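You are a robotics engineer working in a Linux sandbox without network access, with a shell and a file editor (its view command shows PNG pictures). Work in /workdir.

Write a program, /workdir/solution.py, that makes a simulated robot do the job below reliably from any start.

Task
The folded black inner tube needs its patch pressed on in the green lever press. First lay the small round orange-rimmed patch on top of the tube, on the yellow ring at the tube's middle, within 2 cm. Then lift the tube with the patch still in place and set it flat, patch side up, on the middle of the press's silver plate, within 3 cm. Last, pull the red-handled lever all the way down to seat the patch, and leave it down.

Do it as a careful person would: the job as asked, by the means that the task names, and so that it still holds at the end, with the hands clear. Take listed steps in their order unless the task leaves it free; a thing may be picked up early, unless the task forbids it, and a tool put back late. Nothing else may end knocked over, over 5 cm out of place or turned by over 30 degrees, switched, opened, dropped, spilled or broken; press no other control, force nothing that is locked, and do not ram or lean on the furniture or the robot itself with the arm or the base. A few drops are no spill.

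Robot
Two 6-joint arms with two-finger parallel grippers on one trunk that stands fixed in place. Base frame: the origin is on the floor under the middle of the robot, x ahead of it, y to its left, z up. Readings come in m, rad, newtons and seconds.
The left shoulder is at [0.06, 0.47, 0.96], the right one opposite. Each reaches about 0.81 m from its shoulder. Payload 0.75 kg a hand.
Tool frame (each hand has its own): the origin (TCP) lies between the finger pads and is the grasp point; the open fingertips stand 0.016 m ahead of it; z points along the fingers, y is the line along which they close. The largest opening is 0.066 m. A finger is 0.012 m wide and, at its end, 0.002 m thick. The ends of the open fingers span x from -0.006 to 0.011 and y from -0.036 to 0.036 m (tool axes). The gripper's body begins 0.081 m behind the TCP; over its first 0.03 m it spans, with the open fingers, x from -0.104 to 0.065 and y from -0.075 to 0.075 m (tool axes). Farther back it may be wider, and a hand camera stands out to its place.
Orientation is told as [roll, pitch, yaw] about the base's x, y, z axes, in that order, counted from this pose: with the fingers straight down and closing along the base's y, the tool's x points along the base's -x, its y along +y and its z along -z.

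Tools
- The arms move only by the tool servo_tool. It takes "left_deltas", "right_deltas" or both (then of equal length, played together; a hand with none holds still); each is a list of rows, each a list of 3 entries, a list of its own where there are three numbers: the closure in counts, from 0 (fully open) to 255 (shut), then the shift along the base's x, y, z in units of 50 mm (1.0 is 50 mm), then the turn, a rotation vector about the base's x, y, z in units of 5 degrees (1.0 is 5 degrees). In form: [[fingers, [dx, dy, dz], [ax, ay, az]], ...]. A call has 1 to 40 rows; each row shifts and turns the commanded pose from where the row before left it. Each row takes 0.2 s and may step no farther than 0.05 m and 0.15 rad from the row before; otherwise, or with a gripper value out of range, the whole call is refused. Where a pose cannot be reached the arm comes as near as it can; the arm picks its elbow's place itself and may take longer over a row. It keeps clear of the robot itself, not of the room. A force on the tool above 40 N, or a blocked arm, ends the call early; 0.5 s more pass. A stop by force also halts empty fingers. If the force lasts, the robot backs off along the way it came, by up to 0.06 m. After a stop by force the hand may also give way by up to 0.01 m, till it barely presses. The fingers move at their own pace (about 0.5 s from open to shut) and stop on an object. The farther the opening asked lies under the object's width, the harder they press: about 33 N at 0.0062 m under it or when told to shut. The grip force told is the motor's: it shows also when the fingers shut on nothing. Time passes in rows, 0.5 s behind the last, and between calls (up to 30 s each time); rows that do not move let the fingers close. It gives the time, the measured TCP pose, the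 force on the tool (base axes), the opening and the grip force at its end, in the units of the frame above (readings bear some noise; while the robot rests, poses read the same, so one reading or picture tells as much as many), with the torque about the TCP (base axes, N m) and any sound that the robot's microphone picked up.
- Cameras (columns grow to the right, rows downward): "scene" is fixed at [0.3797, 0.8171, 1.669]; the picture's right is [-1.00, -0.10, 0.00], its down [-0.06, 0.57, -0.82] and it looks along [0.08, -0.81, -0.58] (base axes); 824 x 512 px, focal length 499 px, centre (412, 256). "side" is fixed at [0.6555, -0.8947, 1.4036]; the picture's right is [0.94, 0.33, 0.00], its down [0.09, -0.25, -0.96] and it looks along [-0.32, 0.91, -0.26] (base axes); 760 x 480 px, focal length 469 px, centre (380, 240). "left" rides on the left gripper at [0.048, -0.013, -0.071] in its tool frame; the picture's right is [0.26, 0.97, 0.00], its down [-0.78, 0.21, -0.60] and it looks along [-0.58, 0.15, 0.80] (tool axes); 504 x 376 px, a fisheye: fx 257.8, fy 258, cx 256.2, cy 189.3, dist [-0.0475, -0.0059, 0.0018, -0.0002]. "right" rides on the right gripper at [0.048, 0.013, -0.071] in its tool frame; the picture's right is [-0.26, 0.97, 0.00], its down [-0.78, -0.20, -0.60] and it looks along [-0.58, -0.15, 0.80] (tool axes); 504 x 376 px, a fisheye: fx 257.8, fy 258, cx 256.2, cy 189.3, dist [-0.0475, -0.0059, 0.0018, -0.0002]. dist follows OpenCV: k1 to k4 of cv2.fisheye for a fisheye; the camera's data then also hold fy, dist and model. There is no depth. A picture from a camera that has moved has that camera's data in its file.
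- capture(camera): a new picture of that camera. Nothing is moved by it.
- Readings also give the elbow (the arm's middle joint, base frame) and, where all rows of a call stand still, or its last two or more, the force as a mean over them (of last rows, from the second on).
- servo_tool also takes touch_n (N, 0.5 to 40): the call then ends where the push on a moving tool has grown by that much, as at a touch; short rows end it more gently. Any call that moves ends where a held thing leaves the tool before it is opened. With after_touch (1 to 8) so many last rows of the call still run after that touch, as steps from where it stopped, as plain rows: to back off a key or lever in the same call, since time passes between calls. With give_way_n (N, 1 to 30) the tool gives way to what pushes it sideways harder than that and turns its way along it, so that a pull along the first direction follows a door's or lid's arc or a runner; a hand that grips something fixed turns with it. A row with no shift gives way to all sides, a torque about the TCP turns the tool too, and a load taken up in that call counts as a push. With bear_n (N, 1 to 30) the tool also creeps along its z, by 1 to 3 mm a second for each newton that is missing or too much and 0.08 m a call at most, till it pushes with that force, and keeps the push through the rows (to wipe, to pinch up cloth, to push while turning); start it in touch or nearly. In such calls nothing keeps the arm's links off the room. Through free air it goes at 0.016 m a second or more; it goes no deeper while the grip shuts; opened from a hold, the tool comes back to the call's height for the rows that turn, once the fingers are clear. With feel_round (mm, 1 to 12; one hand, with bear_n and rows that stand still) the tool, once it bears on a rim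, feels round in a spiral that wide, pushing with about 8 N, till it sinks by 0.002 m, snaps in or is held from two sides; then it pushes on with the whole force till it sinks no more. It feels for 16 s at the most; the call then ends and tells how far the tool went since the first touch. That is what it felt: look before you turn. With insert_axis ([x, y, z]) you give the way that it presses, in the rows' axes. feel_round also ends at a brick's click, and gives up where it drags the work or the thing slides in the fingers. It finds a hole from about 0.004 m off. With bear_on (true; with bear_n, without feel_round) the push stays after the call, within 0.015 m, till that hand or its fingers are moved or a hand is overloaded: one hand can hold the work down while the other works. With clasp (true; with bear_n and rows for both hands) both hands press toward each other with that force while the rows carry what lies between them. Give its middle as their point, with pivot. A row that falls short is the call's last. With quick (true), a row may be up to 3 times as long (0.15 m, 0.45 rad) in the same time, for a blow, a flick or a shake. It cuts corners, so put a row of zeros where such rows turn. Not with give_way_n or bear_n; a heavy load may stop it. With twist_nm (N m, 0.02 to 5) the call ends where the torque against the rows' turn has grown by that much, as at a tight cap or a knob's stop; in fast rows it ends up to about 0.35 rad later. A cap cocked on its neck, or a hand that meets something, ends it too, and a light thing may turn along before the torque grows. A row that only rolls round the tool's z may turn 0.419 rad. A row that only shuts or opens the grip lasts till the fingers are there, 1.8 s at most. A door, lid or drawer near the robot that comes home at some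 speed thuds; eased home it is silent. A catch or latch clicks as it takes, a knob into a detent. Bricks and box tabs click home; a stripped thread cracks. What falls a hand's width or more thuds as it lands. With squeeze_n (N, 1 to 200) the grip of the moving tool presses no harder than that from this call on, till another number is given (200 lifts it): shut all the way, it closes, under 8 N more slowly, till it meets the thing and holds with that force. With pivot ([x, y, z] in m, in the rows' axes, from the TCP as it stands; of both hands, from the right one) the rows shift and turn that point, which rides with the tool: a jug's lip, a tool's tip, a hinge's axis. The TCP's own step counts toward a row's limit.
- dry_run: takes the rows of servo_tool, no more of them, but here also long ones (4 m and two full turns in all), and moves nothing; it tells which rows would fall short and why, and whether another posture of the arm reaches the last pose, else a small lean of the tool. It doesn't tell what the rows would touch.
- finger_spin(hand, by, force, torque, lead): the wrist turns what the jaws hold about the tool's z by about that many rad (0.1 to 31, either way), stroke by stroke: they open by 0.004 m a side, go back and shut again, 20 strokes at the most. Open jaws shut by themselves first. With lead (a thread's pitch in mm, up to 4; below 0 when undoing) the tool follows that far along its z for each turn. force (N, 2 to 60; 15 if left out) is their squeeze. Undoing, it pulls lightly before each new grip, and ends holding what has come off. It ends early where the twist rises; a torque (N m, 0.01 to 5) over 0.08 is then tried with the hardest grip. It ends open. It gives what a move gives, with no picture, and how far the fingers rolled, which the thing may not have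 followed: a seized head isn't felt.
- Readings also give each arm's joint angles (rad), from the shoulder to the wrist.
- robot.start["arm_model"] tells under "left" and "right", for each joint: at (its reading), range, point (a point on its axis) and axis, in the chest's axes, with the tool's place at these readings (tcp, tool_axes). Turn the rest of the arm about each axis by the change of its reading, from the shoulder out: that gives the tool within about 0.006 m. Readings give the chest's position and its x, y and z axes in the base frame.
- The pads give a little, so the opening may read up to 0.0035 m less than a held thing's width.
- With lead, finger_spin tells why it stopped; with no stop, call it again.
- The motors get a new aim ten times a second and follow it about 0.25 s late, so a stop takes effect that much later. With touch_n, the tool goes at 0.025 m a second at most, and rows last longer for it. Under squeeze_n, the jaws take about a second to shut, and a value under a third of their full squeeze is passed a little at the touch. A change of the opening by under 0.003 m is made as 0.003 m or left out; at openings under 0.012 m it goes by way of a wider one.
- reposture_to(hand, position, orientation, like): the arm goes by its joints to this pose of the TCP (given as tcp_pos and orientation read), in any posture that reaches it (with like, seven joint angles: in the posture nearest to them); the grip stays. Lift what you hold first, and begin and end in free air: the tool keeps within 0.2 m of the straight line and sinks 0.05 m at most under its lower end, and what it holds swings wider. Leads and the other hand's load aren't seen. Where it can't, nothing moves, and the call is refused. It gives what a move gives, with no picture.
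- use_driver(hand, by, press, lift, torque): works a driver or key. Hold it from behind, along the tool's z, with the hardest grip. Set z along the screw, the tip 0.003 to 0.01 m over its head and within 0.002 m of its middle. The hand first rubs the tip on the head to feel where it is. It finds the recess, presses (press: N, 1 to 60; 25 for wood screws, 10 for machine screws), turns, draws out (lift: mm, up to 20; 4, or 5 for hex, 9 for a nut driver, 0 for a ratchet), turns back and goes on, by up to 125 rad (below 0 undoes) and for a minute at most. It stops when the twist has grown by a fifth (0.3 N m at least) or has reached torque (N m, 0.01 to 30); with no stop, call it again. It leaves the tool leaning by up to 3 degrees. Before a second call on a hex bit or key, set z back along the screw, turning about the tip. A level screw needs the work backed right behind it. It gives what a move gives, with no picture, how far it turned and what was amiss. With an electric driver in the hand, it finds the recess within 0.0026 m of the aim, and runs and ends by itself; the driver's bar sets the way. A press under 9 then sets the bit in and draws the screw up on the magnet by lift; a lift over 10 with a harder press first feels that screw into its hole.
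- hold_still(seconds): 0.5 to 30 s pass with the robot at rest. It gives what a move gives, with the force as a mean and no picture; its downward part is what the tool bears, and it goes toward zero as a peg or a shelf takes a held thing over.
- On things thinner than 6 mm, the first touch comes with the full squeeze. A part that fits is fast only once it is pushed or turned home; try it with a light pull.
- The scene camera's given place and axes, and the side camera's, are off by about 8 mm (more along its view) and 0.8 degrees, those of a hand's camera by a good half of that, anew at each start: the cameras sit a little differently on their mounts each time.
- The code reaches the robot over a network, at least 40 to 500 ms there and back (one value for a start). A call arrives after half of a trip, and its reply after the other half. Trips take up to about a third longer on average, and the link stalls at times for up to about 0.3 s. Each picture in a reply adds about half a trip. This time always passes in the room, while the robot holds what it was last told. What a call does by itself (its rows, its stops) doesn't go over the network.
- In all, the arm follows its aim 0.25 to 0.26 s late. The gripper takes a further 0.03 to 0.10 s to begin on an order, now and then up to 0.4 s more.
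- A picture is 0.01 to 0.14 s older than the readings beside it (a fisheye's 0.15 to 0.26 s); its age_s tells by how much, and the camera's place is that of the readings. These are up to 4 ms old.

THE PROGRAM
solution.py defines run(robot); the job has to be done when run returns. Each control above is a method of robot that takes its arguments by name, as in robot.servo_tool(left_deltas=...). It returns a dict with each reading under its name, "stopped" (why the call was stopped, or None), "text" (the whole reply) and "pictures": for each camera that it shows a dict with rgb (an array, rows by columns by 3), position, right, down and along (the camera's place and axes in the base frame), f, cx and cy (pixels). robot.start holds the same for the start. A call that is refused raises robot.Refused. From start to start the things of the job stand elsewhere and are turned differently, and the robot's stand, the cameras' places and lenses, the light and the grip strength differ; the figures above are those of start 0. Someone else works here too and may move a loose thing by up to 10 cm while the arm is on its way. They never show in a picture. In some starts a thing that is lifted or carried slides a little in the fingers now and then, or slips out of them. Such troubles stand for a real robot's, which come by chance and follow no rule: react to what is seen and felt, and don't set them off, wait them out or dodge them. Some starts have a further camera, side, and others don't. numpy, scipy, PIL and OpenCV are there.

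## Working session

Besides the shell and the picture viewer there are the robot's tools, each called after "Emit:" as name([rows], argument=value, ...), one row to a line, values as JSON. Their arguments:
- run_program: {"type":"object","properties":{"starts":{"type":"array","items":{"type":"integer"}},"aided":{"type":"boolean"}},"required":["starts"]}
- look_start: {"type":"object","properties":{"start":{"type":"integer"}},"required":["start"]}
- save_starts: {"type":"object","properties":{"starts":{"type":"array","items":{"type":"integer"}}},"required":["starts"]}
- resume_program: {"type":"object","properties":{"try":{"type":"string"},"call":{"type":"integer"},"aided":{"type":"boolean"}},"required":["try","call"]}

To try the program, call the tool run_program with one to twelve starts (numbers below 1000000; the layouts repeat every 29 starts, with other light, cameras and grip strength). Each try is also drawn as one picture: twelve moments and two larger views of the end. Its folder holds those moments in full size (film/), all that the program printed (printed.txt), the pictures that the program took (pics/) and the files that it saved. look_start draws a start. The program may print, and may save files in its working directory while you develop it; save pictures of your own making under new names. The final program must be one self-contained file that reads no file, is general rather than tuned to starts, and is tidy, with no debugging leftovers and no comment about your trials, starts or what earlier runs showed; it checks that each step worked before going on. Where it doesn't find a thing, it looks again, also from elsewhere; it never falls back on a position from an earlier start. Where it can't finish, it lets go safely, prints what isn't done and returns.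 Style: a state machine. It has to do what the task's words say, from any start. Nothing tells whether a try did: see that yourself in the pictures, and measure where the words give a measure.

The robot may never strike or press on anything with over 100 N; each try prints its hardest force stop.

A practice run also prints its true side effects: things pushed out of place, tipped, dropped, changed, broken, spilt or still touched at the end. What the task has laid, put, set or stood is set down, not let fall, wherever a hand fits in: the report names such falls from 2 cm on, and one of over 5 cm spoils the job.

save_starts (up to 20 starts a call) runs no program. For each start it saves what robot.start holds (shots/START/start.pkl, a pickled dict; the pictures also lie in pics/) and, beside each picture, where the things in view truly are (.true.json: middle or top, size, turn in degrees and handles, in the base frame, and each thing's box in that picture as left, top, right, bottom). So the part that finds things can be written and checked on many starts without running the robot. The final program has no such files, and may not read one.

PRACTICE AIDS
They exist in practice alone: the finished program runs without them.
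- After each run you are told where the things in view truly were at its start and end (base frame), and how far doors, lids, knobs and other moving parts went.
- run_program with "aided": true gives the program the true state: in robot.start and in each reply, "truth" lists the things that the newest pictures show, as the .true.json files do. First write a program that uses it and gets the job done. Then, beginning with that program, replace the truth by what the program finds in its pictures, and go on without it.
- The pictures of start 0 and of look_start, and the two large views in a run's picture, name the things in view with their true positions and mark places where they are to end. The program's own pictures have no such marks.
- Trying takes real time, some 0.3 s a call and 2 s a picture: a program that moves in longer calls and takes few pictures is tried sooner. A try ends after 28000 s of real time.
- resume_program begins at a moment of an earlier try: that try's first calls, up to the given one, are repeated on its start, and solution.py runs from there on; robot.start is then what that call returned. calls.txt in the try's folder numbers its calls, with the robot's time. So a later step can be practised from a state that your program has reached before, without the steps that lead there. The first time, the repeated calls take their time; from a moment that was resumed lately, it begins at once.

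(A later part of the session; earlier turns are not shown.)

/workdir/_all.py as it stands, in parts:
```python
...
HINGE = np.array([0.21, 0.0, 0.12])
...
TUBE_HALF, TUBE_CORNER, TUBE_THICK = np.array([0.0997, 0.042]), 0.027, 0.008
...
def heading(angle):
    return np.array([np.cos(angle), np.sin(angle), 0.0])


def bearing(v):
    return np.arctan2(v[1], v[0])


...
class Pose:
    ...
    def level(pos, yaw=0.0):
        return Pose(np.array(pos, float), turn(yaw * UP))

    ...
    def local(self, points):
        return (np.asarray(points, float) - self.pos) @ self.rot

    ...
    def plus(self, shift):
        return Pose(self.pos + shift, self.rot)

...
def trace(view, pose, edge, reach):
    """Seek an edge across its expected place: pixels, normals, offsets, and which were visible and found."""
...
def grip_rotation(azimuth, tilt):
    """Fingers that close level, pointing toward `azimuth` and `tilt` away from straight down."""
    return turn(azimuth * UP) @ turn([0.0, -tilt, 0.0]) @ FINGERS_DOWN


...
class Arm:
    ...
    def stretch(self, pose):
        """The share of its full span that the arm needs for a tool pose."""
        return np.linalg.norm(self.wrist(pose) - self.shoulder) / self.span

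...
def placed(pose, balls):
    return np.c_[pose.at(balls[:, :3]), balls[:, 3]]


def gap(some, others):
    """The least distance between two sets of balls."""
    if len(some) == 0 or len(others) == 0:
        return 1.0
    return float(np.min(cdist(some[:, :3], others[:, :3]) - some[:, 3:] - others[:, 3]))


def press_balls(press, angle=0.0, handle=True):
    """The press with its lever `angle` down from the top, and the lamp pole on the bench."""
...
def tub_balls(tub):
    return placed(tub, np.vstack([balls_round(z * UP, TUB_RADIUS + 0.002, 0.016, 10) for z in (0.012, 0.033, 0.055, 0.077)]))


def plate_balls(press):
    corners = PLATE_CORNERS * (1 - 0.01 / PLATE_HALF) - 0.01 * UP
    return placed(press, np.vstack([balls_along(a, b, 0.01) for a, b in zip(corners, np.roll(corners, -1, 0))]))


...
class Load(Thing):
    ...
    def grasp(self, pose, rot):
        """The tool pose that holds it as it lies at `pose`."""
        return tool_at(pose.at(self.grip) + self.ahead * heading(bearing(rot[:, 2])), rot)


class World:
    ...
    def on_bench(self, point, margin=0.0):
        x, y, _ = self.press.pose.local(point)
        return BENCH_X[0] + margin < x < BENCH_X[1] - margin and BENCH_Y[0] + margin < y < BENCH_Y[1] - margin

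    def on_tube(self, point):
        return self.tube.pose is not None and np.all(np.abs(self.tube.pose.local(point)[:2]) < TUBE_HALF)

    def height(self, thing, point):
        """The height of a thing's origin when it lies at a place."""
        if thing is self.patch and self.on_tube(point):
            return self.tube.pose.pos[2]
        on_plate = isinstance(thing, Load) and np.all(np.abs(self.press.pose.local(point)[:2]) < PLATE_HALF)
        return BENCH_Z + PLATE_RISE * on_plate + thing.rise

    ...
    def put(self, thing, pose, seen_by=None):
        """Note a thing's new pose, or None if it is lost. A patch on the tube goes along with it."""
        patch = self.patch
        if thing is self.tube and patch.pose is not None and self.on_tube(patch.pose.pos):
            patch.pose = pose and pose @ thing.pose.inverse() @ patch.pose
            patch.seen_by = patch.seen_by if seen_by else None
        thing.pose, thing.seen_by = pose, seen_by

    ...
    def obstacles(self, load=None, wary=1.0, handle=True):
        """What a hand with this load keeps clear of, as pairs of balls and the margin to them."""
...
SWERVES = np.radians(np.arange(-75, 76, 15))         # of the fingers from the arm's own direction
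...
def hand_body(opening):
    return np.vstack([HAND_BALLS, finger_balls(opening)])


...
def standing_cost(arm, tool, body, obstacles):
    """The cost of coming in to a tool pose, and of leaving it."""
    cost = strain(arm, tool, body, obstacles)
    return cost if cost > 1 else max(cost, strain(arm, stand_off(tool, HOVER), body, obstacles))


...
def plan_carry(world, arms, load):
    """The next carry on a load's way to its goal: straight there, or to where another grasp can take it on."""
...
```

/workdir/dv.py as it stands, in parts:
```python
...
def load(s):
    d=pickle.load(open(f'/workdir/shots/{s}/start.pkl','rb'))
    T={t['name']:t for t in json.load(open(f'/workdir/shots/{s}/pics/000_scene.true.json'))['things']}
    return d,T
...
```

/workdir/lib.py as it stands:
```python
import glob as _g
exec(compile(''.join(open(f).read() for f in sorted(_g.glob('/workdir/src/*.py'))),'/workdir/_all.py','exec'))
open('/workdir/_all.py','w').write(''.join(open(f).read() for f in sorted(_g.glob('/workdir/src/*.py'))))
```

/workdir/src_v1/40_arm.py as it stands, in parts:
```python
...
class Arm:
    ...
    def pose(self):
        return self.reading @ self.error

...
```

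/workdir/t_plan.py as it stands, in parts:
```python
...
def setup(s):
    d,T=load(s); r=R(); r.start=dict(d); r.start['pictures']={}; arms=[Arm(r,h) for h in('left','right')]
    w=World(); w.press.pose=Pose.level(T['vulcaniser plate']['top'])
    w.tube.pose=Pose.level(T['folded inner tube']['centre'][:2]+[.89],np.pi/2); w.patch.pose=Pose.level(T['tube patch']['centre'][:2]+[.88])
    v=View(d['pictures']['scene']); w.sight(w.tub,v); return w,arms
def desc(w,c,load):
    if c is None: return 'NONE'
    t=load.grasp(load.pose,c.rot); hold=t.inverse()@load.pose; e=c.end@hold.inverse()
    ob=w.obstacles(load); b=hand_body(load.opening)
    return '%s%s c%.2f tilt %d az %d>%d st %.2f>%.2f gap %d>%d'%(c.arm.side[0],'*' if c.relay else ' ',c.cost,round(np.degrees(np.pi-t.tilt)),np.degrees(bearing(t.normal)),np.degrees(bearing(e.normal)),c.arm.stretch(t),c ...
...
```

View /workdir/view/z.png

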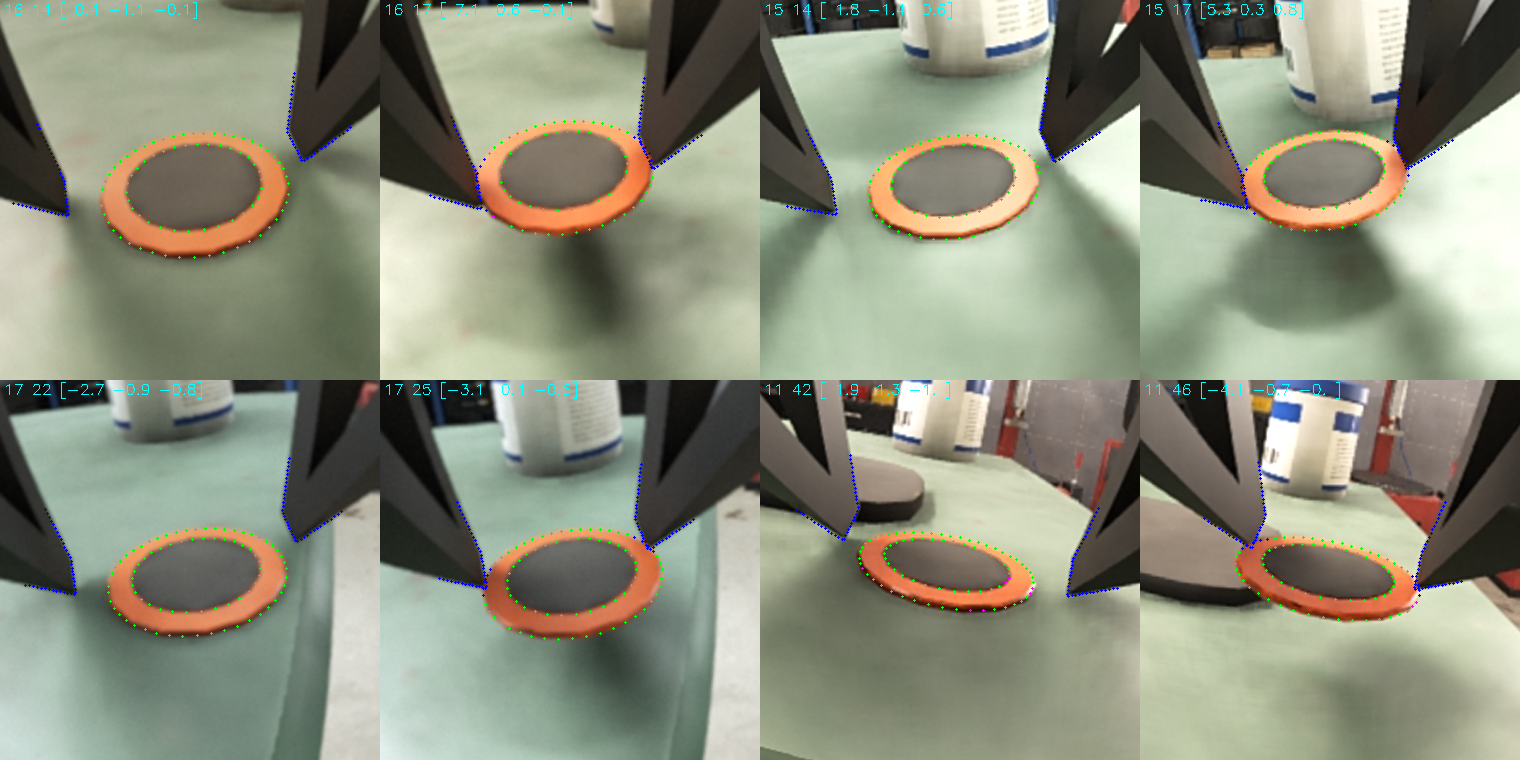

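Emit:
run_program(starts=[19,20,21,22,23,24,25,26,27,28], aided=true)

```text
start 19: the program ran to its end; ended at 125 s after 84 calls; force stops 1, the hardest at 40 N; side effects: none; picture: runs/015_start19/film.png
truly, at the start (base frame, m): tube patch middle [0.573, -0.054, 0.881], turned 57.0 degrees; folded inner tube middle [0.586, 0.105, 0.897], turned 90.0 degrees; vulcaniser plate top [0.64, 0.3, 0.9], turned -90.0 degrees; tube vulcaniser clamp lever middle [0.709, 0.3, 1.116], turned to 0.0 degrees (shut 0.0, open 40.0); tube vulcaniser switch middle [0.486, 0.42, 0.83], turned to 0.0 degrees (shut 0.0, open 90.0)
truly, at the end (base frame, m): tube patch middle [0.634, 0.298, 0.909], turned 122.0 degrees; folded inner tube middle [0.635, 0.299, 0.917], turned 158.0 degrees; vulcaniser plate top [0.64, 0.3, 0.9], turned -90.0 degrees; tube vulcaniser clamp lever middle [0.68, 0.3, 1.009], turned to 38.1 degrees (shut 0.0, open 40.0); tube vulcaniser switch middle [0.486, 0.42, 0.83], turned to 0.0 degrees (shut 0.0, open 90.0)
truly, parts that move: tube vulcaniser clamp lever turns from 0 (shut) to 40 (open) degrees: 0 at the start, 0 to 38.1 on the way, 38.1 at the end; tube vulcaniser switch turns from 0 (shut) to 90 (open) degrees: 0 at the start, 0 to 0 on the way, 0 at the end
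Done: the patch is on the tube, the tube is on the plate and the lever is down.
survey inspect pick(patch l 50) lift carry set_down withdraw(42) inspect pick(tube l 50) lift carry set_down withdraw(6) inspect grip_lever pull_lever release_lever(40) check_lever
t 124 believed misses 1.4 4.3 mounts [True, True]

start 20: the program ran to its end; ended at 165 s after 112 calls; force stops 1, the hardest at 40 N; side effects: none; picture: runs/015_start20/film.png
truly, at the start (base frame, m): tube patch middle [0.452, -0.17, 0.881], turned -2.0 degrees; folded inner tube middle [0.561, -0.091, 0.897], turned 90.0 degrees; vulcaniser plate top [0.54, 0.2, 0.9], turned -90.0 degrees; tube vulcaniser clamp lever middle [0.609, 0.2, 1.116], turned to 0.0 degrees (shut 0.0, open 40.0); tube vulcaniser switch middle [0.386, 0.32, 0.83], turned to 0.0 degrees (shut 0.0, open 90.0)
truly, at the end (base frame, m): tube patch middle [0.545, 0.204, 0.909], turned 58.0 degrees; folded inner tube middle [0.54, 0.2, 0.917], turned 154.0 degrees; vulcaniser plate top [0.54, 0.2, 0.9], turned -90.0 degrees; tube vulcaniser clamp lever middle [0.58, 0.2, 1.009], turned to 38.0 degrees (shut 0.0, open 40.0)
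truly, parts that move: tube vulcaniser clamp lever turns from 0 (shut) to 40 (open) degrees: 0 at the start, 0 to 38.1 on the way, 38 at the end; tube vulcaniser switch turns from 0 (shut) to 90 (open) degrees: 0 at the start, 0 to 0 on the way, 0 at the end
Done: the patch is on the tube, the tube is on the plate and the lever is down.
survey inspect pick(patch r 30) withdraw(58) inspect pick(patch r 30) lift carry set_down withdraw(42) inspect inspect pick(tube l 50) lift carry STOP recover withdraw(0) inspect pick(tube l 50) lift carry set_down withdraw(6) inspect grip_lever pull_lever release_lever(38) check_lever
t 165 believed misses 6.0 3.7 mounts [True, True]

start 21: the program ran to its end; ended at 168 s after 112 calls; force stops 1, the hardest at 40 N; side effects: none; picture: runs/015_start21/film.png
truly, at the start (base frame, m): tube patch middle [0.628, -0.097, 0.881], turned -82.0 degrees; folded inner tube middle [0.64, 0.098, 0.897], turned 90.0 degrees; vulcaniser plate top [0.64, 0.3, 0.9], turned -90.0 degrees; tube vulcaniser clamp lever middle [0.709, 0.3, 1.116], turned to 0.0 degrees (shut 0.0, open 40.0); tube vulcaniser switch middle [0.486, 0.42, 0.83], turned to 0.0 degrees (shut 0.0, open 90.0)
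truly, at the end (base frame, m): tube patch middle [0.641, 0.302, 0.909], turned 9.0 degrees; folded inner tube middle [0.641, 0.301, 0.917], turned 161.0 degrees; vulcaniser plate top [0.64, 0.3, 0.9], turned -90.0 degrees; tube vulcaniser clamp lever middle [0.68, 0.3, 1.009], turned to 38.0 degrees (shut 0.0, open 40.0); tube vulcaniser switch middle [0.486, 0.42, 0.83], turned to 0.0 degrees (shut 0.0, open 90.0)
truly, parts that move: tube vulcaniser clamp lever turns from 0 (shut) to 40 (open) degrees: 0 at the start, 0 to 38.1 on the way, 38 at the end; tube vulcaniser switch turns from 0 (shut) to 90 (open) degrees: 0 at the start, 0 to 0 on the way, 0 at the end
Done: the patch is on the tube, the tube is on the plate and the lever is down.
survey inspect pick(patch r 44 R) lift carry set_down withdraw(42) inspect inspect pick(patch l 44) lift carry set_down withdraw(42) inspect pick(tube l 50) lift carry SAG set_down withdraw(7) inspect grip_lever pull_lever release_lever(39) check_lever
t 168 believed misses 0.7 3.3 mounts [True, True]

start 22: the program ran to its end; ended at 148 s after 84 calls; force stops 1, the hardest at 40 N; side effects: none; picture: runs/015_start22/film.png
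truly, at the start (base frame, m): tube patch middle [0.481, -0.1, 0.881], turned 170.0 degrees; folded inner tube middle [0.533, 0.09, 0.897], turned 90.0 degrees; vulcaniser plate top [0.59, 0.3, 0.9], turned -90.0 degrees; tube vulcaniser clamp lever middle [0.659, 0.3, 1.116], turned to 0.0 degrees (shut 0.0, open 40.0); tube vulcaniser switch middle [0.436, 0.42, 0.83], turned to 0.0 degrees (shut 0.0, open 90.0)
truly, at the end (base frame, m): tube patch middle [0.592, 0.303, 0.909], turned -127.0 degrees; folded inner tube middle [0.588, 0.309, 0.917], turned 151.0 degrees; vulcaniser plate top [0.59, 0.3, 0.9], turned -90.0 degrees; tube vulcaniser clamp lever middle [0.63, 0.3, 1.009], turned to 38.0 degrees (shut 0.0, open 40.0)
truly, parts that move: tube vulcaniser clamp lever turns from 0 (shut) to 40 (open) degrees: 0 at the start, 0 to 38.1 on the way, 38 at the end; tube vulcaniser switch turns from 0 (shut) to 90 (open) degrees: 0 at the start, 0 to 0 on the way, 0 at the end
Done: the patch is on the tube, the tube is on the plate and the lever is down.
survey inspect pick(patch l 44) lift carry set_down withdraw(42) inspect pick(tube l 50) lift carry set_down withdraw(6) inspect grip_lever pull_lever release_lever(38) check_lever
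t 147 believed misses 7.3 9.2 mounts [True, True]

start 23: the program ran to its end; ended at 159 s after 111 calls; force stops 1, the hardest at 40 N; side effects: none; picture: runs/015_start23/film.png
truly, at the start (base frame, m): tube patch middle [0.358, -0.155, 0.881], turned 80.0 degrees; folded inner tube middle [0.549, -0.029, 0.897], turned 90.0 degrees; vulcaniser plate top [0.44, 0.2, 0.9], turned -90.0 degrees; tube vulcaniser clamp lever middle [0.509, 0.2, 1.116], turned to 0.0 degrees (shut 0.0, open 40.0); tube vulcaniser switch middle [0.286, 0.32, 0.83], turned to 0.0 degrees (shut 0.0, open 90.0)
truly, at the end (base frame, m): tube patch middle [0.435, 0.198, 0.909], turned 115.0 degrees; folded inner tube middle [0.433, 0.196, 0.917], turned 135.0 degrees; vulcaniser plate top [0.44, 0.2, 0.9], turned -90.0 degrees; tube vulcaniser clamp lever middle [0.48, 0.2, 1.009], turned to 38.1 degrees (shut 0.0, open 40.0); tube vulcaniser switch middle [0.286, 0.32, 0.83], turned to 0.0 degrees (shut 0.0, open 90.0)
truly, parts that move: tube vulcaniser clamp lever turns from 0 (shut) to 40 (open) degrees: 0 at the start, 0 to 38.2 on the way, 38.1 at the end; tube vulcaniser switch turns from 0 (shut) to 90 (open) degrees: 0 at the start, 0 to 0 on the way, 0 at the end
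Done: the patch is on the tube, the tube is on the plate and the lever is down.
survey inspect pick(patch r 38) lift carry STOP recover withdraw(34) inspect pick(patch r 38) lift carry set_down withdraw(42) inspect inspect pick(tube l 55) lift carry set_down withdraw(6) inspect grip_lever pull_lever release_lever(39) check_lever
t 159 believed misses 2.7 8.0 mounts [True, True]

start 24: the program ran to its end; ended at 110 s after 81 calls; force stops 1, the hardest at 40 N; side effects: none; picture: runs/015_start24/film.png
truly, at the start (base frame, m): tube patch middle [0.48, -0.046, 0.881], turned 90.0 degrees; folded inner tube middle [0.551, 0.082, 0.897], turned 90.0 degrees; vulcaniser plate top [0.59, 0.35, 0.9], turned -90.0 degrees; tube vulcaniser clamp lever middle [0.659, 0.35, 1.116], turned to 0.0 degrees (shut 0.0, open 40.0); tube vulcaniser switch middle [0.436, 0.47, 0.83], turned to 0.0 degrees (shut 0.0, open 90.0)
truly, at the end (base frame, m): tube patch middle [0.585, 0.353, 0.909], turned 169.0 degrees; folded inner tube middle [0.587, 0.353, 0.917], turned 157.0 degrees; vulcaniser plate top [0.59, 0.35, 0.9], turned -90.0 degrees; tube vulcaniser clamp lever middle [0.63, 0.35, 1.009], turned to 38.1 degrees (shut 0.0, open 40.0); tube vulcaniser switch middle [0.436, 0.47, 0.83], turned to 0.0 degrees (shut 0.0, open 90.0)
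truly, parts that move: tube vulcaniser clamp lever turns from 0 (shut) to 40 (open) degrees: 0 at the start, 0 to 38.1 on the way, 38.1 at the end; tube vulcaniser switch turns from 0 (shut) to 90 (open) degrees: 0 at the start, 0 to 0 on the way, 0 at the end
Done: the patch is on the tube, the tube is on the plate and the lever is down.
survey inspect pick(patch l 38) lift carry set_down withdraw(42) inspect pick(tube l 50) lift carry set_down withdraw(6) inspect grip_lever pull_lever release_lever(39) check_lever
t 110 believed misses 1.8 3.2 mounts [True, True]

start 25: the program ran to its end; ended at 166 s after 100 calls; force stops 0; side effects: none; picture: runs/015_start25/film.png
truly, at the start (base frame, m): tube patch middle [0.519, -0.124, 0.881], turned 133.0 degrees; folded inner tube middle [0.605, -0.022, 0.897], turned 90.0 degrees; vulcaniser plate top [0.59, 0.25, 0.9], turned -90.0 degrees; tube vulcaniser clamp lever middle [0.659, 0.25, 1.116], turned to 0.0 degrees (shut 0.0, open 40.0); tube vulcaniser switch middle [0.436, 0.37, 0.83], turned to 0.0 degrees (shut 0.0, open 90.0)
truly, at the end (base frame, m): tube patch middle [0.586, 0.258, 0.909], turned 172.0 degrees; folded inner tube middle [0.586, 0.25, 0.917], turned 150.0 degrees; vulcaniser plate top [0.59, 0.25, 0.9], turned -90.0 degrees; tube vulcaniser clamp lever middle [0.63, 0.25, 1.009], turned to 38.0 degrees (shut 0.0, open 40.0); tube vulcaniser switch middle [0.436, 0.37, 0.83], turned to 0.0 degrees (shut 0.0, open 90.0)
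truly, parts that move: tube vulcaniser clamp lever turns from 0 (shut) to 40 (open) degrees: 0 at the start, 0 to 38.2 on the way, 38 at the end; tube vulcaniser switch turns from 0 (shut) to 90 (open) degrees: 0 at the start, 0 to 0 on the way, 0 at the end
Done: the patch is on the tube, the tube is on the plate and the lever is down.
survey inspect pick(patch r 44) lift carry set_down withdraw(42) inspect inspect pick(tube l 50) lift carry set_down withdraw(6) inspect grip_lever pull_lever release_lever(40) grip_lever pull_lever release_lever(40) check_lever
t 165 believed misses 4.4 2.7 mounts [True, True]

start 26: the program ran to its end; ended at 147 s after 103 calls; force stops 0; side effects: none; picture: runs/015_start26/film.png
truly, at the start (base frame, m): tube patch middle [0.536, -0.196, 0.881], turned 0.0 degrees; folded inner tube middle [0.491, -0.037, 0.897], turned 90.0 degrees; vulcaniser plate top [0.54, 0.2, 0.9], turned -90.0 degrees; tube vulcaniser clamp lever middle [0.609, 0.2, 1.116], turned to 0.0 degrees (shut 0.0, open 40.0); tube vulcaniser switch middle [0.386, 0.32, 0.83], turned to 0.0 degrees (shut 0.0, open 90.0)
truly, at the end (base frame, m): tube patch middle [0.53, 0.202, 0.909], turned 75.0 degrees; folded inner tube middle [0.535, 0.203, 0.917], turned 150.0 degrees; vulcaniser plate top [0.54, 0.2, 0.9], turned -90.0 degrees; tube vulcaniser clamp lever middle [0.58, 0.2, 1.009], turned to 38.1 degrees (shut 0.0, open 40.0); tube vulcaniser switch middle [0.386, 0.32, 0.83], turned to 0.0 degrees (shut 0.0, open 90.0)
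truly, parts that move: tube vulcaniser clamp lever turns from 0 (shut) to 40 (open) degrees: 0 at the start, 0 to 38.2 on the way, 38.1 at the end; tube vulcaniser switch turns from 0 (shut) to 90 (open) degrees: 0 at the start, 0 to 0 on the way, 0 at the end
Done: the patch is on the tube, the tube is on the plate and the lever is down.
survey inspect pick(patch r 30) lift carry set_down withdraw(43) inspect inspect pick(tube l 50) lift STOP recover withdraw(0) inspect pick(tube l 50) lift carry set_down withdraw(6) inspect grip_lever pull_lever release_lever(39) check_lever
t 146 believed misses 4.2 4.5 mounts [True, True]

start 27: the program ran to its end; ended at 133 s after 85 calls; force stops 1, the hardest at 40 N; side effects: none; picture: runs/015_start27/film.png
truly, at the start (base frame, m): tube patch middle [0.452, -0.085, 0.881], turned 99.0 degrees; folded inner tube middle [0.538, -0.048, 0.897], turned 90.0 degrees; vulcaniser plate top [0.54, 0.2, 0.9], turned -90.0 degrees; tube vulcaniser clamp lever middle [0.609, 0.2, 1.116], turned to 0.0 degrees (shut 0.0, open 40.0); tube vulcaniser switch middle [0.386, 0.32, 0.83], turned to 0.0 degrees (shut 0.0, open 90.0)
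truly, at the end (base frame, m): tube patch middle [0.536, 0.202, 0.909], turned 140.0 degrees; folded inner tube middle [0.534, 0.197, 0.917], turned 144.0 degrees; vulcaniser plate top [0.54, 0.2, 0.9], turned -90.0 degrees; tube vulcaniser clamp lever middle [0.58, 0.2, 1.009], turned to 38.1 degrees (shut 0.0, open 40.0); tube vulcaniser switch middle [0.386, 0.32, 0.83], turned to 0.0 degrees (shut 0.0, open 90.0)
truly, parts that move: tube vulcaniser clamp lever turns from 0 (shut) to 40 (open) degrees: 0 at the start, 0 to 38.2 on the way, 38.1 at the end; tube vulcaniser switch turns from 0 (shut) to 90 (open) degrees: 0 at the start, 0 to 0 on the way, 0 at the end
Done: the patch is on the tube, the tube is on the plate and the lever is down.
survey inspect pick(patch r 30) lift carry set_down withdraw(42) inspect inspect pick(tube l 50) lift carry set_down withdraw(6) inspect grip_lever pull_lever release_lever(38) check_lever
t 132 believed misses 5.3 6.4 mounts [True, True]

start 28: the program ran to its end; ended at 168 s after 110 calls; force stops 1, the hardest at 40 N; side effects: none; picture: runs/015_start28/film.png
truly, at the start (base frame, m): tube patch middle [0.597, -0.125, 0.881], turned 37.0 degrees; folded inner tube middle [0.616, 0.028, 0.897], turned 90.0 degrees; vulcaniser plate top [0.64, 0.25, 0.9], turned -90.0 degrees; tube vulcaniser clamp lever middle [0.709, 0.25, 1.116], turned to 0.0 degrees (shut 0.0, open 40.0); tube vulcaniser switch middle [0.486, 0.37, 0.83], turned to 0.0 degrees (shut 0.0, open 90.0)
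truly, at the end (base frame, m): tube patch middle [0.638, 0.257, 0.909], turned 93.0 degrees; folded inner tube middle [0.64, 0.254, 0.917], turned 162.0 degrees; vulcaniser plate top [0.64, 0.25, 0.9], turned -90.0 degrees; tube vulcaniser clamp lever middle [0.68, 0.25, 1.009], turned to 38.0 degrees (shut 0.0, open 40.0); tube vulcaniser switch middle [0.486, 0.37, 0.83], turned to 0.0 degrees (shut 0.0, open 90.0)
truly, parts that move: tube vulcaniser clamp lever turns from 0 (shut) to 40 (open) degrees: 0 at the start, 0 to 38.1 on the way, 38 at the end; tube vulcaniser switch turns from 0 (shut) to 90 (open) degrees: 0 at the start, 0 to 0 on the way, 0 at the end
Done: the patch is on the tube, the tube is on the plate and the lever is down.
survey inspect pick(patch r 38 R) lift carry set_down withdraw(42) inspect inspect pick(patch l 50) lift carry set_down withdraw(42) inspect pick(tube l 50) lift carry set_down withdraw(6) inspect grip_lever pull_lever release_lever(38) check_lever
t 168 believed misses 3.1 4.5 mounts [True, True]
```

```bash
cd /workdir && cat > t_dist.py <<'E'
import pickle,glob,sys,numpy as np
for d in sorted(sum((glob.glob('runs/%s*'%a) for a in sys.argv[1:]),[])):
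    try: L=pickle.load(open(d+'/log.pkl','rb'))
    except Exception: continue
    tr=[l.split(None,2) for l in open(d+'/trace.txt')] if glob.glob(d+'/trace.txt') else []
    last={}; closed={}; 
    for i,(n,k,r) in enumerate(L):
        for h in('left','right'):
            if n=='servo_tool' and h+'_deltas' in k and (k[h+'_deltas'][0][0]>200 or abs(k[h+'_deltas'][0][0]-131)<2):
                for nm in last: closed[nm]=True
        for t in r.get('truth') or []:
            nm=t['name']
            if 'centre' not in t or 'lever' in nm: continue
            c=np.array(t['centre'])
            if nm in last and not closed.get(nm) and np.linalg.norm(c-last[nm][1])>.004:
                st=[x[2].split()[0] for x in tr if int(x[0])<i and x[2][0].isupper()]
                print(d[5:],nm,'calls',last[nm][0],i,'moved',np.round((c-last[nm][1])*1e3),'turn',t.get('yaw',0)-last[nm][2],st[-1:] )
            last[nm]=(i,c,t.get('yaw',0)); closed[nm]=False
E
python3 t_dist.py 011 012 013 014 015; grep -A12 GRIP_LEVER runs/015_start25/trace.txt; grep -B3 -A4 SAG runs/015_start21/trace.txt | cut -c1-150
```

```text
011_start0 folded inner tube calls 5 6 moved [ 19. -70.   1.] turn 0.0 []
011_start0 folded inner tube calls 6 7 moved [  3. -13.  -1.] turn 0.0 []
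011_start13 folded inner tube calls 5 6 moved [ 50. -14.   0.] turn -1.0 []
012_start2 tube patch calls 86 87 moved [ 0.  0. -9.] turn 0.0 ['WITHDRAW']
012_start2 folded inner tube calls 86 87 moved [ 0.  0. -8.] turn 0.0 ['WITHDRAW']
013_start6 tube patch calls 5 6 moved [48. 34.  0.] turn 1.0 ['PICK']
013_start6 tube patch calls 6 7 moved [6. 4. 0.] turn 0.0 ['PICK']
014_start17 tube patch calls 5 6 moved [-19. -22.   0.] turn 0.0 ['PICK']
014_start17 tube patch calls 6 7 moved [-43. -51.   0.] turn 0.0 ['PICK']
014_start18 tube patch calls 34 35 moved [ 47. -18.   0.] turn 0.0 ['PICK']
014_start18 tube patch calls 35 36 moved [ 27. -10.   0.] turn 0.0 ['PICK']
015_start20 tube patch calls 5 6 moved [26. 54.  0.] turn -3.0 ['PICK']
015_start20 tube patch calls 6 7 moved [3. 4. 0.] turn 0.0 ['PICK']
 64 102.4 GRIP_LEVER 
 70 113.9 PULL_LEVER 
 84 137.7 RELEASE_LEVER angle 40.0 down False
 86 142.0 GRIP_LEVER 
 94 152.7 PULL_LEVER 
 96 155.8 RELEASE_LEVER angle 40.0 down True
 98 160.3 CHECK_LEVER 
 70 102.1 LIFT 
 75 107.1    watch swing 0.8 held-goal [6.8, -194.0, 15.4] z 0.915 tilt 0.2 w 6.6 err [2.3, 4.9] true 0.911 1
 75 107.1 CARRY tube left tilt 50 az -10 cost 0.77 
 77 110.4    watch SAG held-goal [-48.4, -171.9, 27.1] z 0.927 tilt 0.7 w 6.6 err [-2.7, 2.8] true 0.92 2
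 79 113.1    watch swing 3.9 held-goal [-54.9, -104.4, 18.9] z 0.919 tilt 1.7 w 6.6 err [-3.2, -0.7] true 0.911 3
 81 115.2    watch swing 3.4 held-goal [-52.6, -36.0, 20.5] z 0.920 tilt 0.9 w 6.6 err [-0.1, 1.7] true 0.916 2
 83 117.3    watch swing 3.4 held-goal [0.1, 1.3, 16.7] z 0.917 tilt 0.4 w 6.6 err [-0.8, 1.4] true 0.912 2
 83 117.3 SET_DOWN 
```

View /workdir/runs/015_start25/film.png

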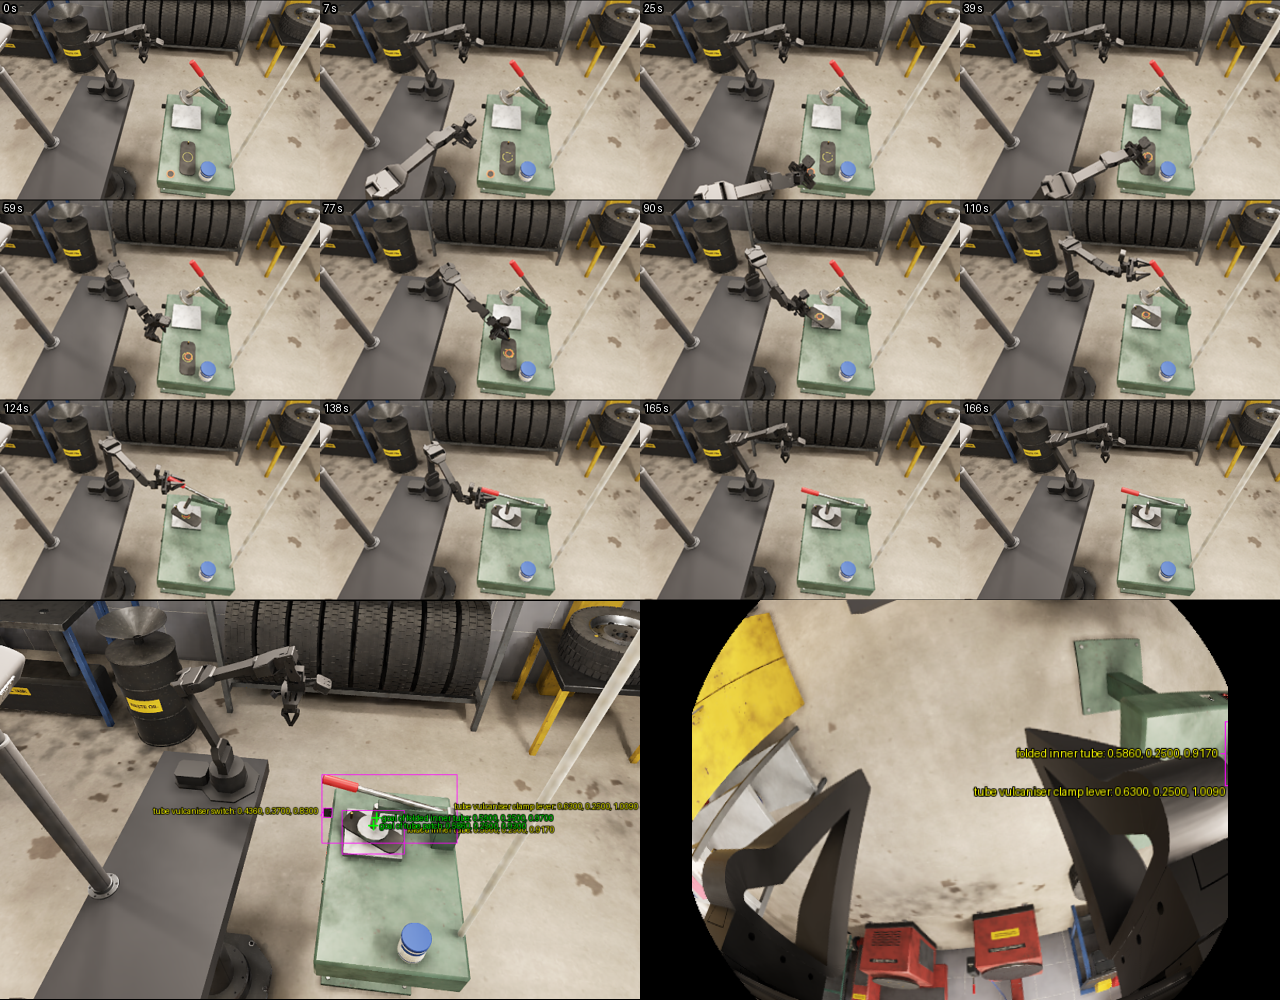

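```bash
cd /workdir && cat > t_lever.py <<'E'
from dbg import *
import glob,sys
for d in sorted(sum((glob.glob('runs/%s*'%a) for a in sys.argv[1:]),[])):
    L=pickle.load(open(d+'/log.pkl','rb')); out=[]; prev=None
    pl=[t for n,k,r in L for t in r.get('truth') or [] if t['name']=='vulcaniser plate']; hinge=np.array(pl[0]['top'])+HINGE
    for i,(n,k,r) in enumerate(L):
        if n=='servo_tool' and 'left_deltas' in k and k['left_deltas'][0][0]==255 and r['left_tcp_pos'][2]>1.03:
            p=np.array(r['left_tcp_pos'])-hinge; a=np.degrees(np.arctan2(p[2],-p[0])); t=np.array([-p[2],0,p[0]])/np.hypot(p[0],p[2])
            if prev is None or i>prev+1: a0=a; out.append('|')
            prev=i; out.append('%.0f:%.0f%s'%(a0-a,-np.array(r['left_force'])@t,'!' if r['stopped'] else '')); w=r['left_gripper_width'];g=r['left_gripper_force']
    print(d[9:],' '.join(out),'w%.0f g%.0f'%(w*1e3,g))
E
python3 t_lever.py 014 015; sed -n 1,40p t_plan.py
```

```text
start10 | 0:-12 4:20 9:17 14:16 19:14 24:19 28:16 33:11 36:6 38:20 38:27 38:2! w23 g33
start11 | 0:-14 4:21 10:19 15:18 20:16 24:19 29:21 33:18 34:19 37:14 39:22 39:1! 39:24 w24 g33
start12 | 0:-8 4:20 9:19 14:18 18:16 23:18 27:17 32:17 33:16 37:6 37:25 38:35 w24 g20
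start13 | 0:-11 4:21 9:25 14:25 19:23 24:21 28:19 32:23 36:24 38:24 40:20 42:26 42:1! 42:19 w28 g33
start14 | 0:-10 4:18 9:16 14:16 19:13 24:19 28:18 32:18 34:18 39:9 39:26 39:3! w24 g33
start15 | 0:-15 4:19 9:18 15:14 20:14 25:13 29:15 33:16 36:10 39:11 39:25 39:1! w24 g21
start16 | 0:-14 4:17 10:16 15:14 20:13 25:13 29:17 33:16 36:15 39:10 40:27 40:1! w24 g33
start17 | 0:-11 4:18 9:17 15:15 20:14 24:15 28:22 32:22 37:14 39:11 40:33 39:1! w25 g33
start18 | 0:-12 5:19 10:17 15:18 20:15 25:14 29:17 34:13 37:6 38:21 38:30 38:2! w23 g33
start9 | 0:-12 4:21 10:20 15:18 20:16 25:14 28:23 32:24 36:21 37:21 38:21 40:27 40:1! 40:17 w25 g33
start19 | 0:-7 5:19 10:23 15:23 20:22 25:21 29:21 34:20 35:20 37:21 39:22 41:19 44:21 44:0! 44:18 w27 g29
start20 | 0:-12 4:19 9:17 14:15 19:15 24:12 29:16 33:17 35:17 38:6 39:25 38:1! w24 g33
start21 | 0:-11 4:22 9:21 14:18 19:17 24:20 29:20 33:18 35:15 37:12 39:15 39:32 39:3! w26 g24
start22 | 0:-12 4:20 9:19 14:15 19:15 24:17 28:17 33:14 36:7 37:17 38:31 37:1! w23 g33
start23 | 0:-1 4:14 9:13 14:13 19:12 23:19 28:17 32:16 35:5 37:11 38:26 38:1! w24 g33
start24 | 0:-7 5:19 9:19 15:18 20:15 24:21 29:19 33:18 35:17 37:15 39:20 39:3! 39:21 w24 g33
start25 | 0:-9 4:19 10:17 15:17 20:14 25:18 30:18 33:18 35:19 36:20 39:15 41:18 42:35 44:26 51:0! | 0:2 -0:14 -0:21 w24 g23
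start26 | 0:-12 4:20 9:18 14:16 20:14 24:17 29:16 33:17 35:16 39:4 39:24 39:32 w24 g23
start27 | 0:-6 4:19 9:17 14:16 19:15 23:19 28:17 33:14 36:7 37:17 37:27 37:0! w23 g33
start28 | 0:-12 4:22 9:20 14:17 19:17 24:18 28:17 32:16 35:9 38:10 38:26 38:3! w24 g28
from lib import *
from dv import load
import sys,time,pickle
class R: pass
def setup(s):
    d,T=load(s); r=R(); r.start=dict(d); r.start['pictures']={}; arms=[Arm(r,h) for h in('left','right')]
    w=World(); w.press.pose=Pose.level(T['vulcaniser plate']['top'])
    w.tube.pose=Pose.level(T['folded inner tube']['centre'][:2]+[.89],np.pi/2); w.patch.pose=Pose.level(T['tube patch']['centre'][:2]+[.88])
    v=View(d['pictures']['scene']); w.sight(w.tub,v); return w,arms
def desc(w,c,load):
    if c is None: return 'NONE'
    t=load.grasp(load.pose,c.rot); hold=t.inverse()@load.pose; e=c.end@hold.inverse()
    ob=w.obstacles(load); b=hand_body(load.opening)
    return '%s%s c%.2f tilt %d az %d>%d st %.2f>%.2f gap %d>%d'%(c.arm.side[0],'*' if c.relay else ' ',c.cost,round(np.degrees(np.pi-t.tilt)),np.degrees(bearing(t.normal)),np.degrees(bearing(e.normal)),c.arm.stretch(t),c.arm.stretch(e),*(1e3*min(gap(placed(q,b),ob[0][0]),gap(placed(stand_off(q,HOVER),b),ob[0][0])) for q in (t,e)))
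if __name__=='__main__':
  for s in [int(a) for a in sys.argv[1:]] or range(29):
    w,arms=setup(s); t0=time.time(); out=[]
    for load_ in (w.patch,w.tube):
        for k in range(3):
            c=plan_carry(w,arms,load_); out.append(desc(w,c,load_))
            if c is None: break
            if load_ is w.tube:
                t=load_.grasp(load_.pose,c.rot); hold=t.inverse()@load_.pose; e=c.end@hold.inverse(); b=laden_body(load_,hold); ob=w.obstacles(load_)
                st=t.plus(.037*UP); path=[q@hold.inverse() for q in c.path]; out[-1]+=' OFF %d'%(90+np.degrees(bearing(t.normal)))
                out[-1]+=' n%d gap %d'%(len(path),1e3*min(gap(placed(q,b),ob[0][0]) for q in between([st,*path],.01,.1)))
            w.put(load_,c.end)
            if not c.relay: break
    print(s,'%.1fs'%(time.time()-t0),'tub',w.tub.pose and np.round(w.press.pose.local(w.tub.pose.pos)[:2],2),' | '.join(out),flush=True)
```

```bash
cd /workdir && nproc; cat > t_plan2.py <<'E'
from t_plan import *
from multiprocessing import Pool
def one(a):
    s,k=a; rg=np.random.default_rng(s*100+k); w,arms=setup(s); which=w.tube if k%2 else w.patch
    w.tube.pose.pos[2]=.888
    for _ in range(200):
        d=rg.uniform(.05,.1)*heading(rg.uniform(0,7)); p=which.pose.plus(d)
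        b=placed(p,which.rim); other=w.patch if which is w.tube else w.tube
        ob=[plate_balls(w.press.pose),placed(other.pose,other.rim),press_balls(w.press.pose)]+([tub_balls(w.tub.pose)] if w.tub.pose else [])
        if all(w.on_bench(q,.01) for q in b[:,:3]) and min(gap(b,o) for o in ob)>.012 and not (which is w.patch and w.on_tube(p.pos)) and w.height(which,p.pos)<.895 and not (which is w.tube and np.all(np.abs(p.local(w.patch.pose.pos)[:2])<TUBE_HALF)): break
    else: return s,k,None,''
    which.pose=p; out=[]; ok=True; p0=(w.tube.pose.pos[:2].round(3),w.patch.pose.pos[:2].round(3)); worst=0
    for load_ in (w.patch,w.tube):
        for j in range(3):
            c=plan_carry(w,arms,load_); out.append(desc(w,c,load_))
            if c is None: ok=False; break
            worst=max(worst,c.cost); w.put(load_,c.end)
            if not c.relay: break
        if not ok: break
    return s,k,ok,'%s %s %s worst %.1f '%(which.name,*p0,worst)+' | '.join(out)
if __name__=='__main__':
    R=Pool(4).map(one,[(s,k) for s in range(29) for k in range(8)])
    for par,nm in((0,'patch'),(1,'tube')):
        X=[r for r in R if r[1]%2==par and r[2] is not None]; print(nm,sum(r[2] for r in X),len(X),'relays',sum('*' in r[3] for r in X))
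    for r in R:
        if r[2] is False: print(r[0],r[3][:200])
    print()
    for r in R:
        if r[2] and (float(r[3].split('worst ')[1].split()[0])>1.8 or '*' in r[3].split('|')[-2] and r[3].count('|')>1 and 'tilt 5' in r[3].split('|')[-2] and r[1]%2): print(r[0],r[3][:260])
E
OMP_NUM_THREADS=1 timeout 570 python3 t_plan2.py
```

```text
2
patch 110 112 relays 15
tube 116 116 relays 24
17 patch [ 0.491 -0.007] [ 0.703 -0.075] worst 0.0 NONE
17 patch [ 0.491 -0.007] [ 0.667 -0.075] worst 0.0 NONE

21 tube [0.712 0.077] [ 0.628 -0.097] worst 2.2 r* c2.25 tilt 44 az 33>45 st 0.90>0.91 gap 169>209 | l  c1.81 tilt 55 az -73>-16 st 0.87>0.99 gap 86>82 | l  c0.67 tilt 55 az -10>43 st 0.92>0.77 gap 39>24
28 tube [0.673 0.028] [ 0.597 -0.125] worst 1.9 r* c1.94 tilt 38 az 32>42 st 0.86>0.90 gap 118>138 | l  c1.55 tilt 55 az -60>-20 st 0.87>0.98 gap 120>83 | l  c0.60 tilt 50 az -15>54 st 0.93>0.88 gap 37>17
```

```bash
cd /workdir && cat > t_p3.py <<'E'
from t_plan import *
w,arms=setup(17); w.tube.pose.pos[2]=.888; print(w.tub.pose.pos, [a.shoulder for a in arms],arms[0].span,arms[0].hand_length)
for xy in([.703,-.075],[.667,-.075]):
  w.patch.pose=Pose.level(xy+[.88]); load=w.patch
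  for arm in arms:
    body,ob=hand_body(load.opening),w.obstacles(load); R=[]
    for tilt,sw in product(np.radians([15,22,30,38,44,50,55,62,68]),SWERVES):
        t=load.grasp(load.pose,grip_rotation(bearing(load.pose.pos-arm.shoulder)+sw,tilt)); R.append((standing_cost(arm,t,body,ob),np.degrees(tilt),np.degrees(sw),arm.stretch(t),gap(placed(t,body),ob[0][0])))
    for r in sorted(R)[:3]: print(xy,arm.side,np.round(r,3))
E
python3 t_p3.py
```

```text
[ 0.678 -0.15   0.88 ] [array([0.06, 0.47, 0.96]), array([ 0.06, -0.47,  0.96])] 0.6058097568308107 0.19980445440480046
[0.703, -0.075] left [5.451e+00 6.800e+01 0.000e+00 1.067e+00 1.200e-02]
[0.703, -0.075] left [ 6.974e+00  6.800e+01 -1.500e+01  1.082e+00  1.900e-02]
[0.703, -0.075] left [6.974e+00 6.800e+01 1.500e+01 1.082e+00 2.000e-03]
[0.703, -0.075] right [ 1.182e+00  5.000e+01 -1.500e+01  1.000e+00 -2.900e-02]
[0.703, -0.075] right [ 1.182e+00  5.000e+01  1.500e+01  1.000e+00 -3.300e-02]
[0.703, -0.075] right [ 1.753e+00  5.500e+01  3.000e+01  1.015e+00 -4.900e-02]
[0.667, -0.075] left [2.139e+00 6.800e+01 0.000e+00 1.022e+00 2.300e-02]
[0.667, -0.075] left [ 2.990e+00  6.800e+01 -1.500e+01  1.037e+00  3.100e-02]
[0.667, -0.075] left [2.990e+00 6.800e+01 1.500e+01 1.037e+00 1.500e-02]
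[0.667, -0.075] right [ 1.095e+00  6.800e+01 -3.000e+01  9.290e-01 -1.000e-03]
[0.667, -0.075] right [ 1.218e+00  3.800e+01  0.000e+00  1.001e+00 -3.300e-02]
[0.667, -0.075] right [ 1.291e+00  6.200e+01 -4.500e+01  1.003e+00  7.000e-03]
```

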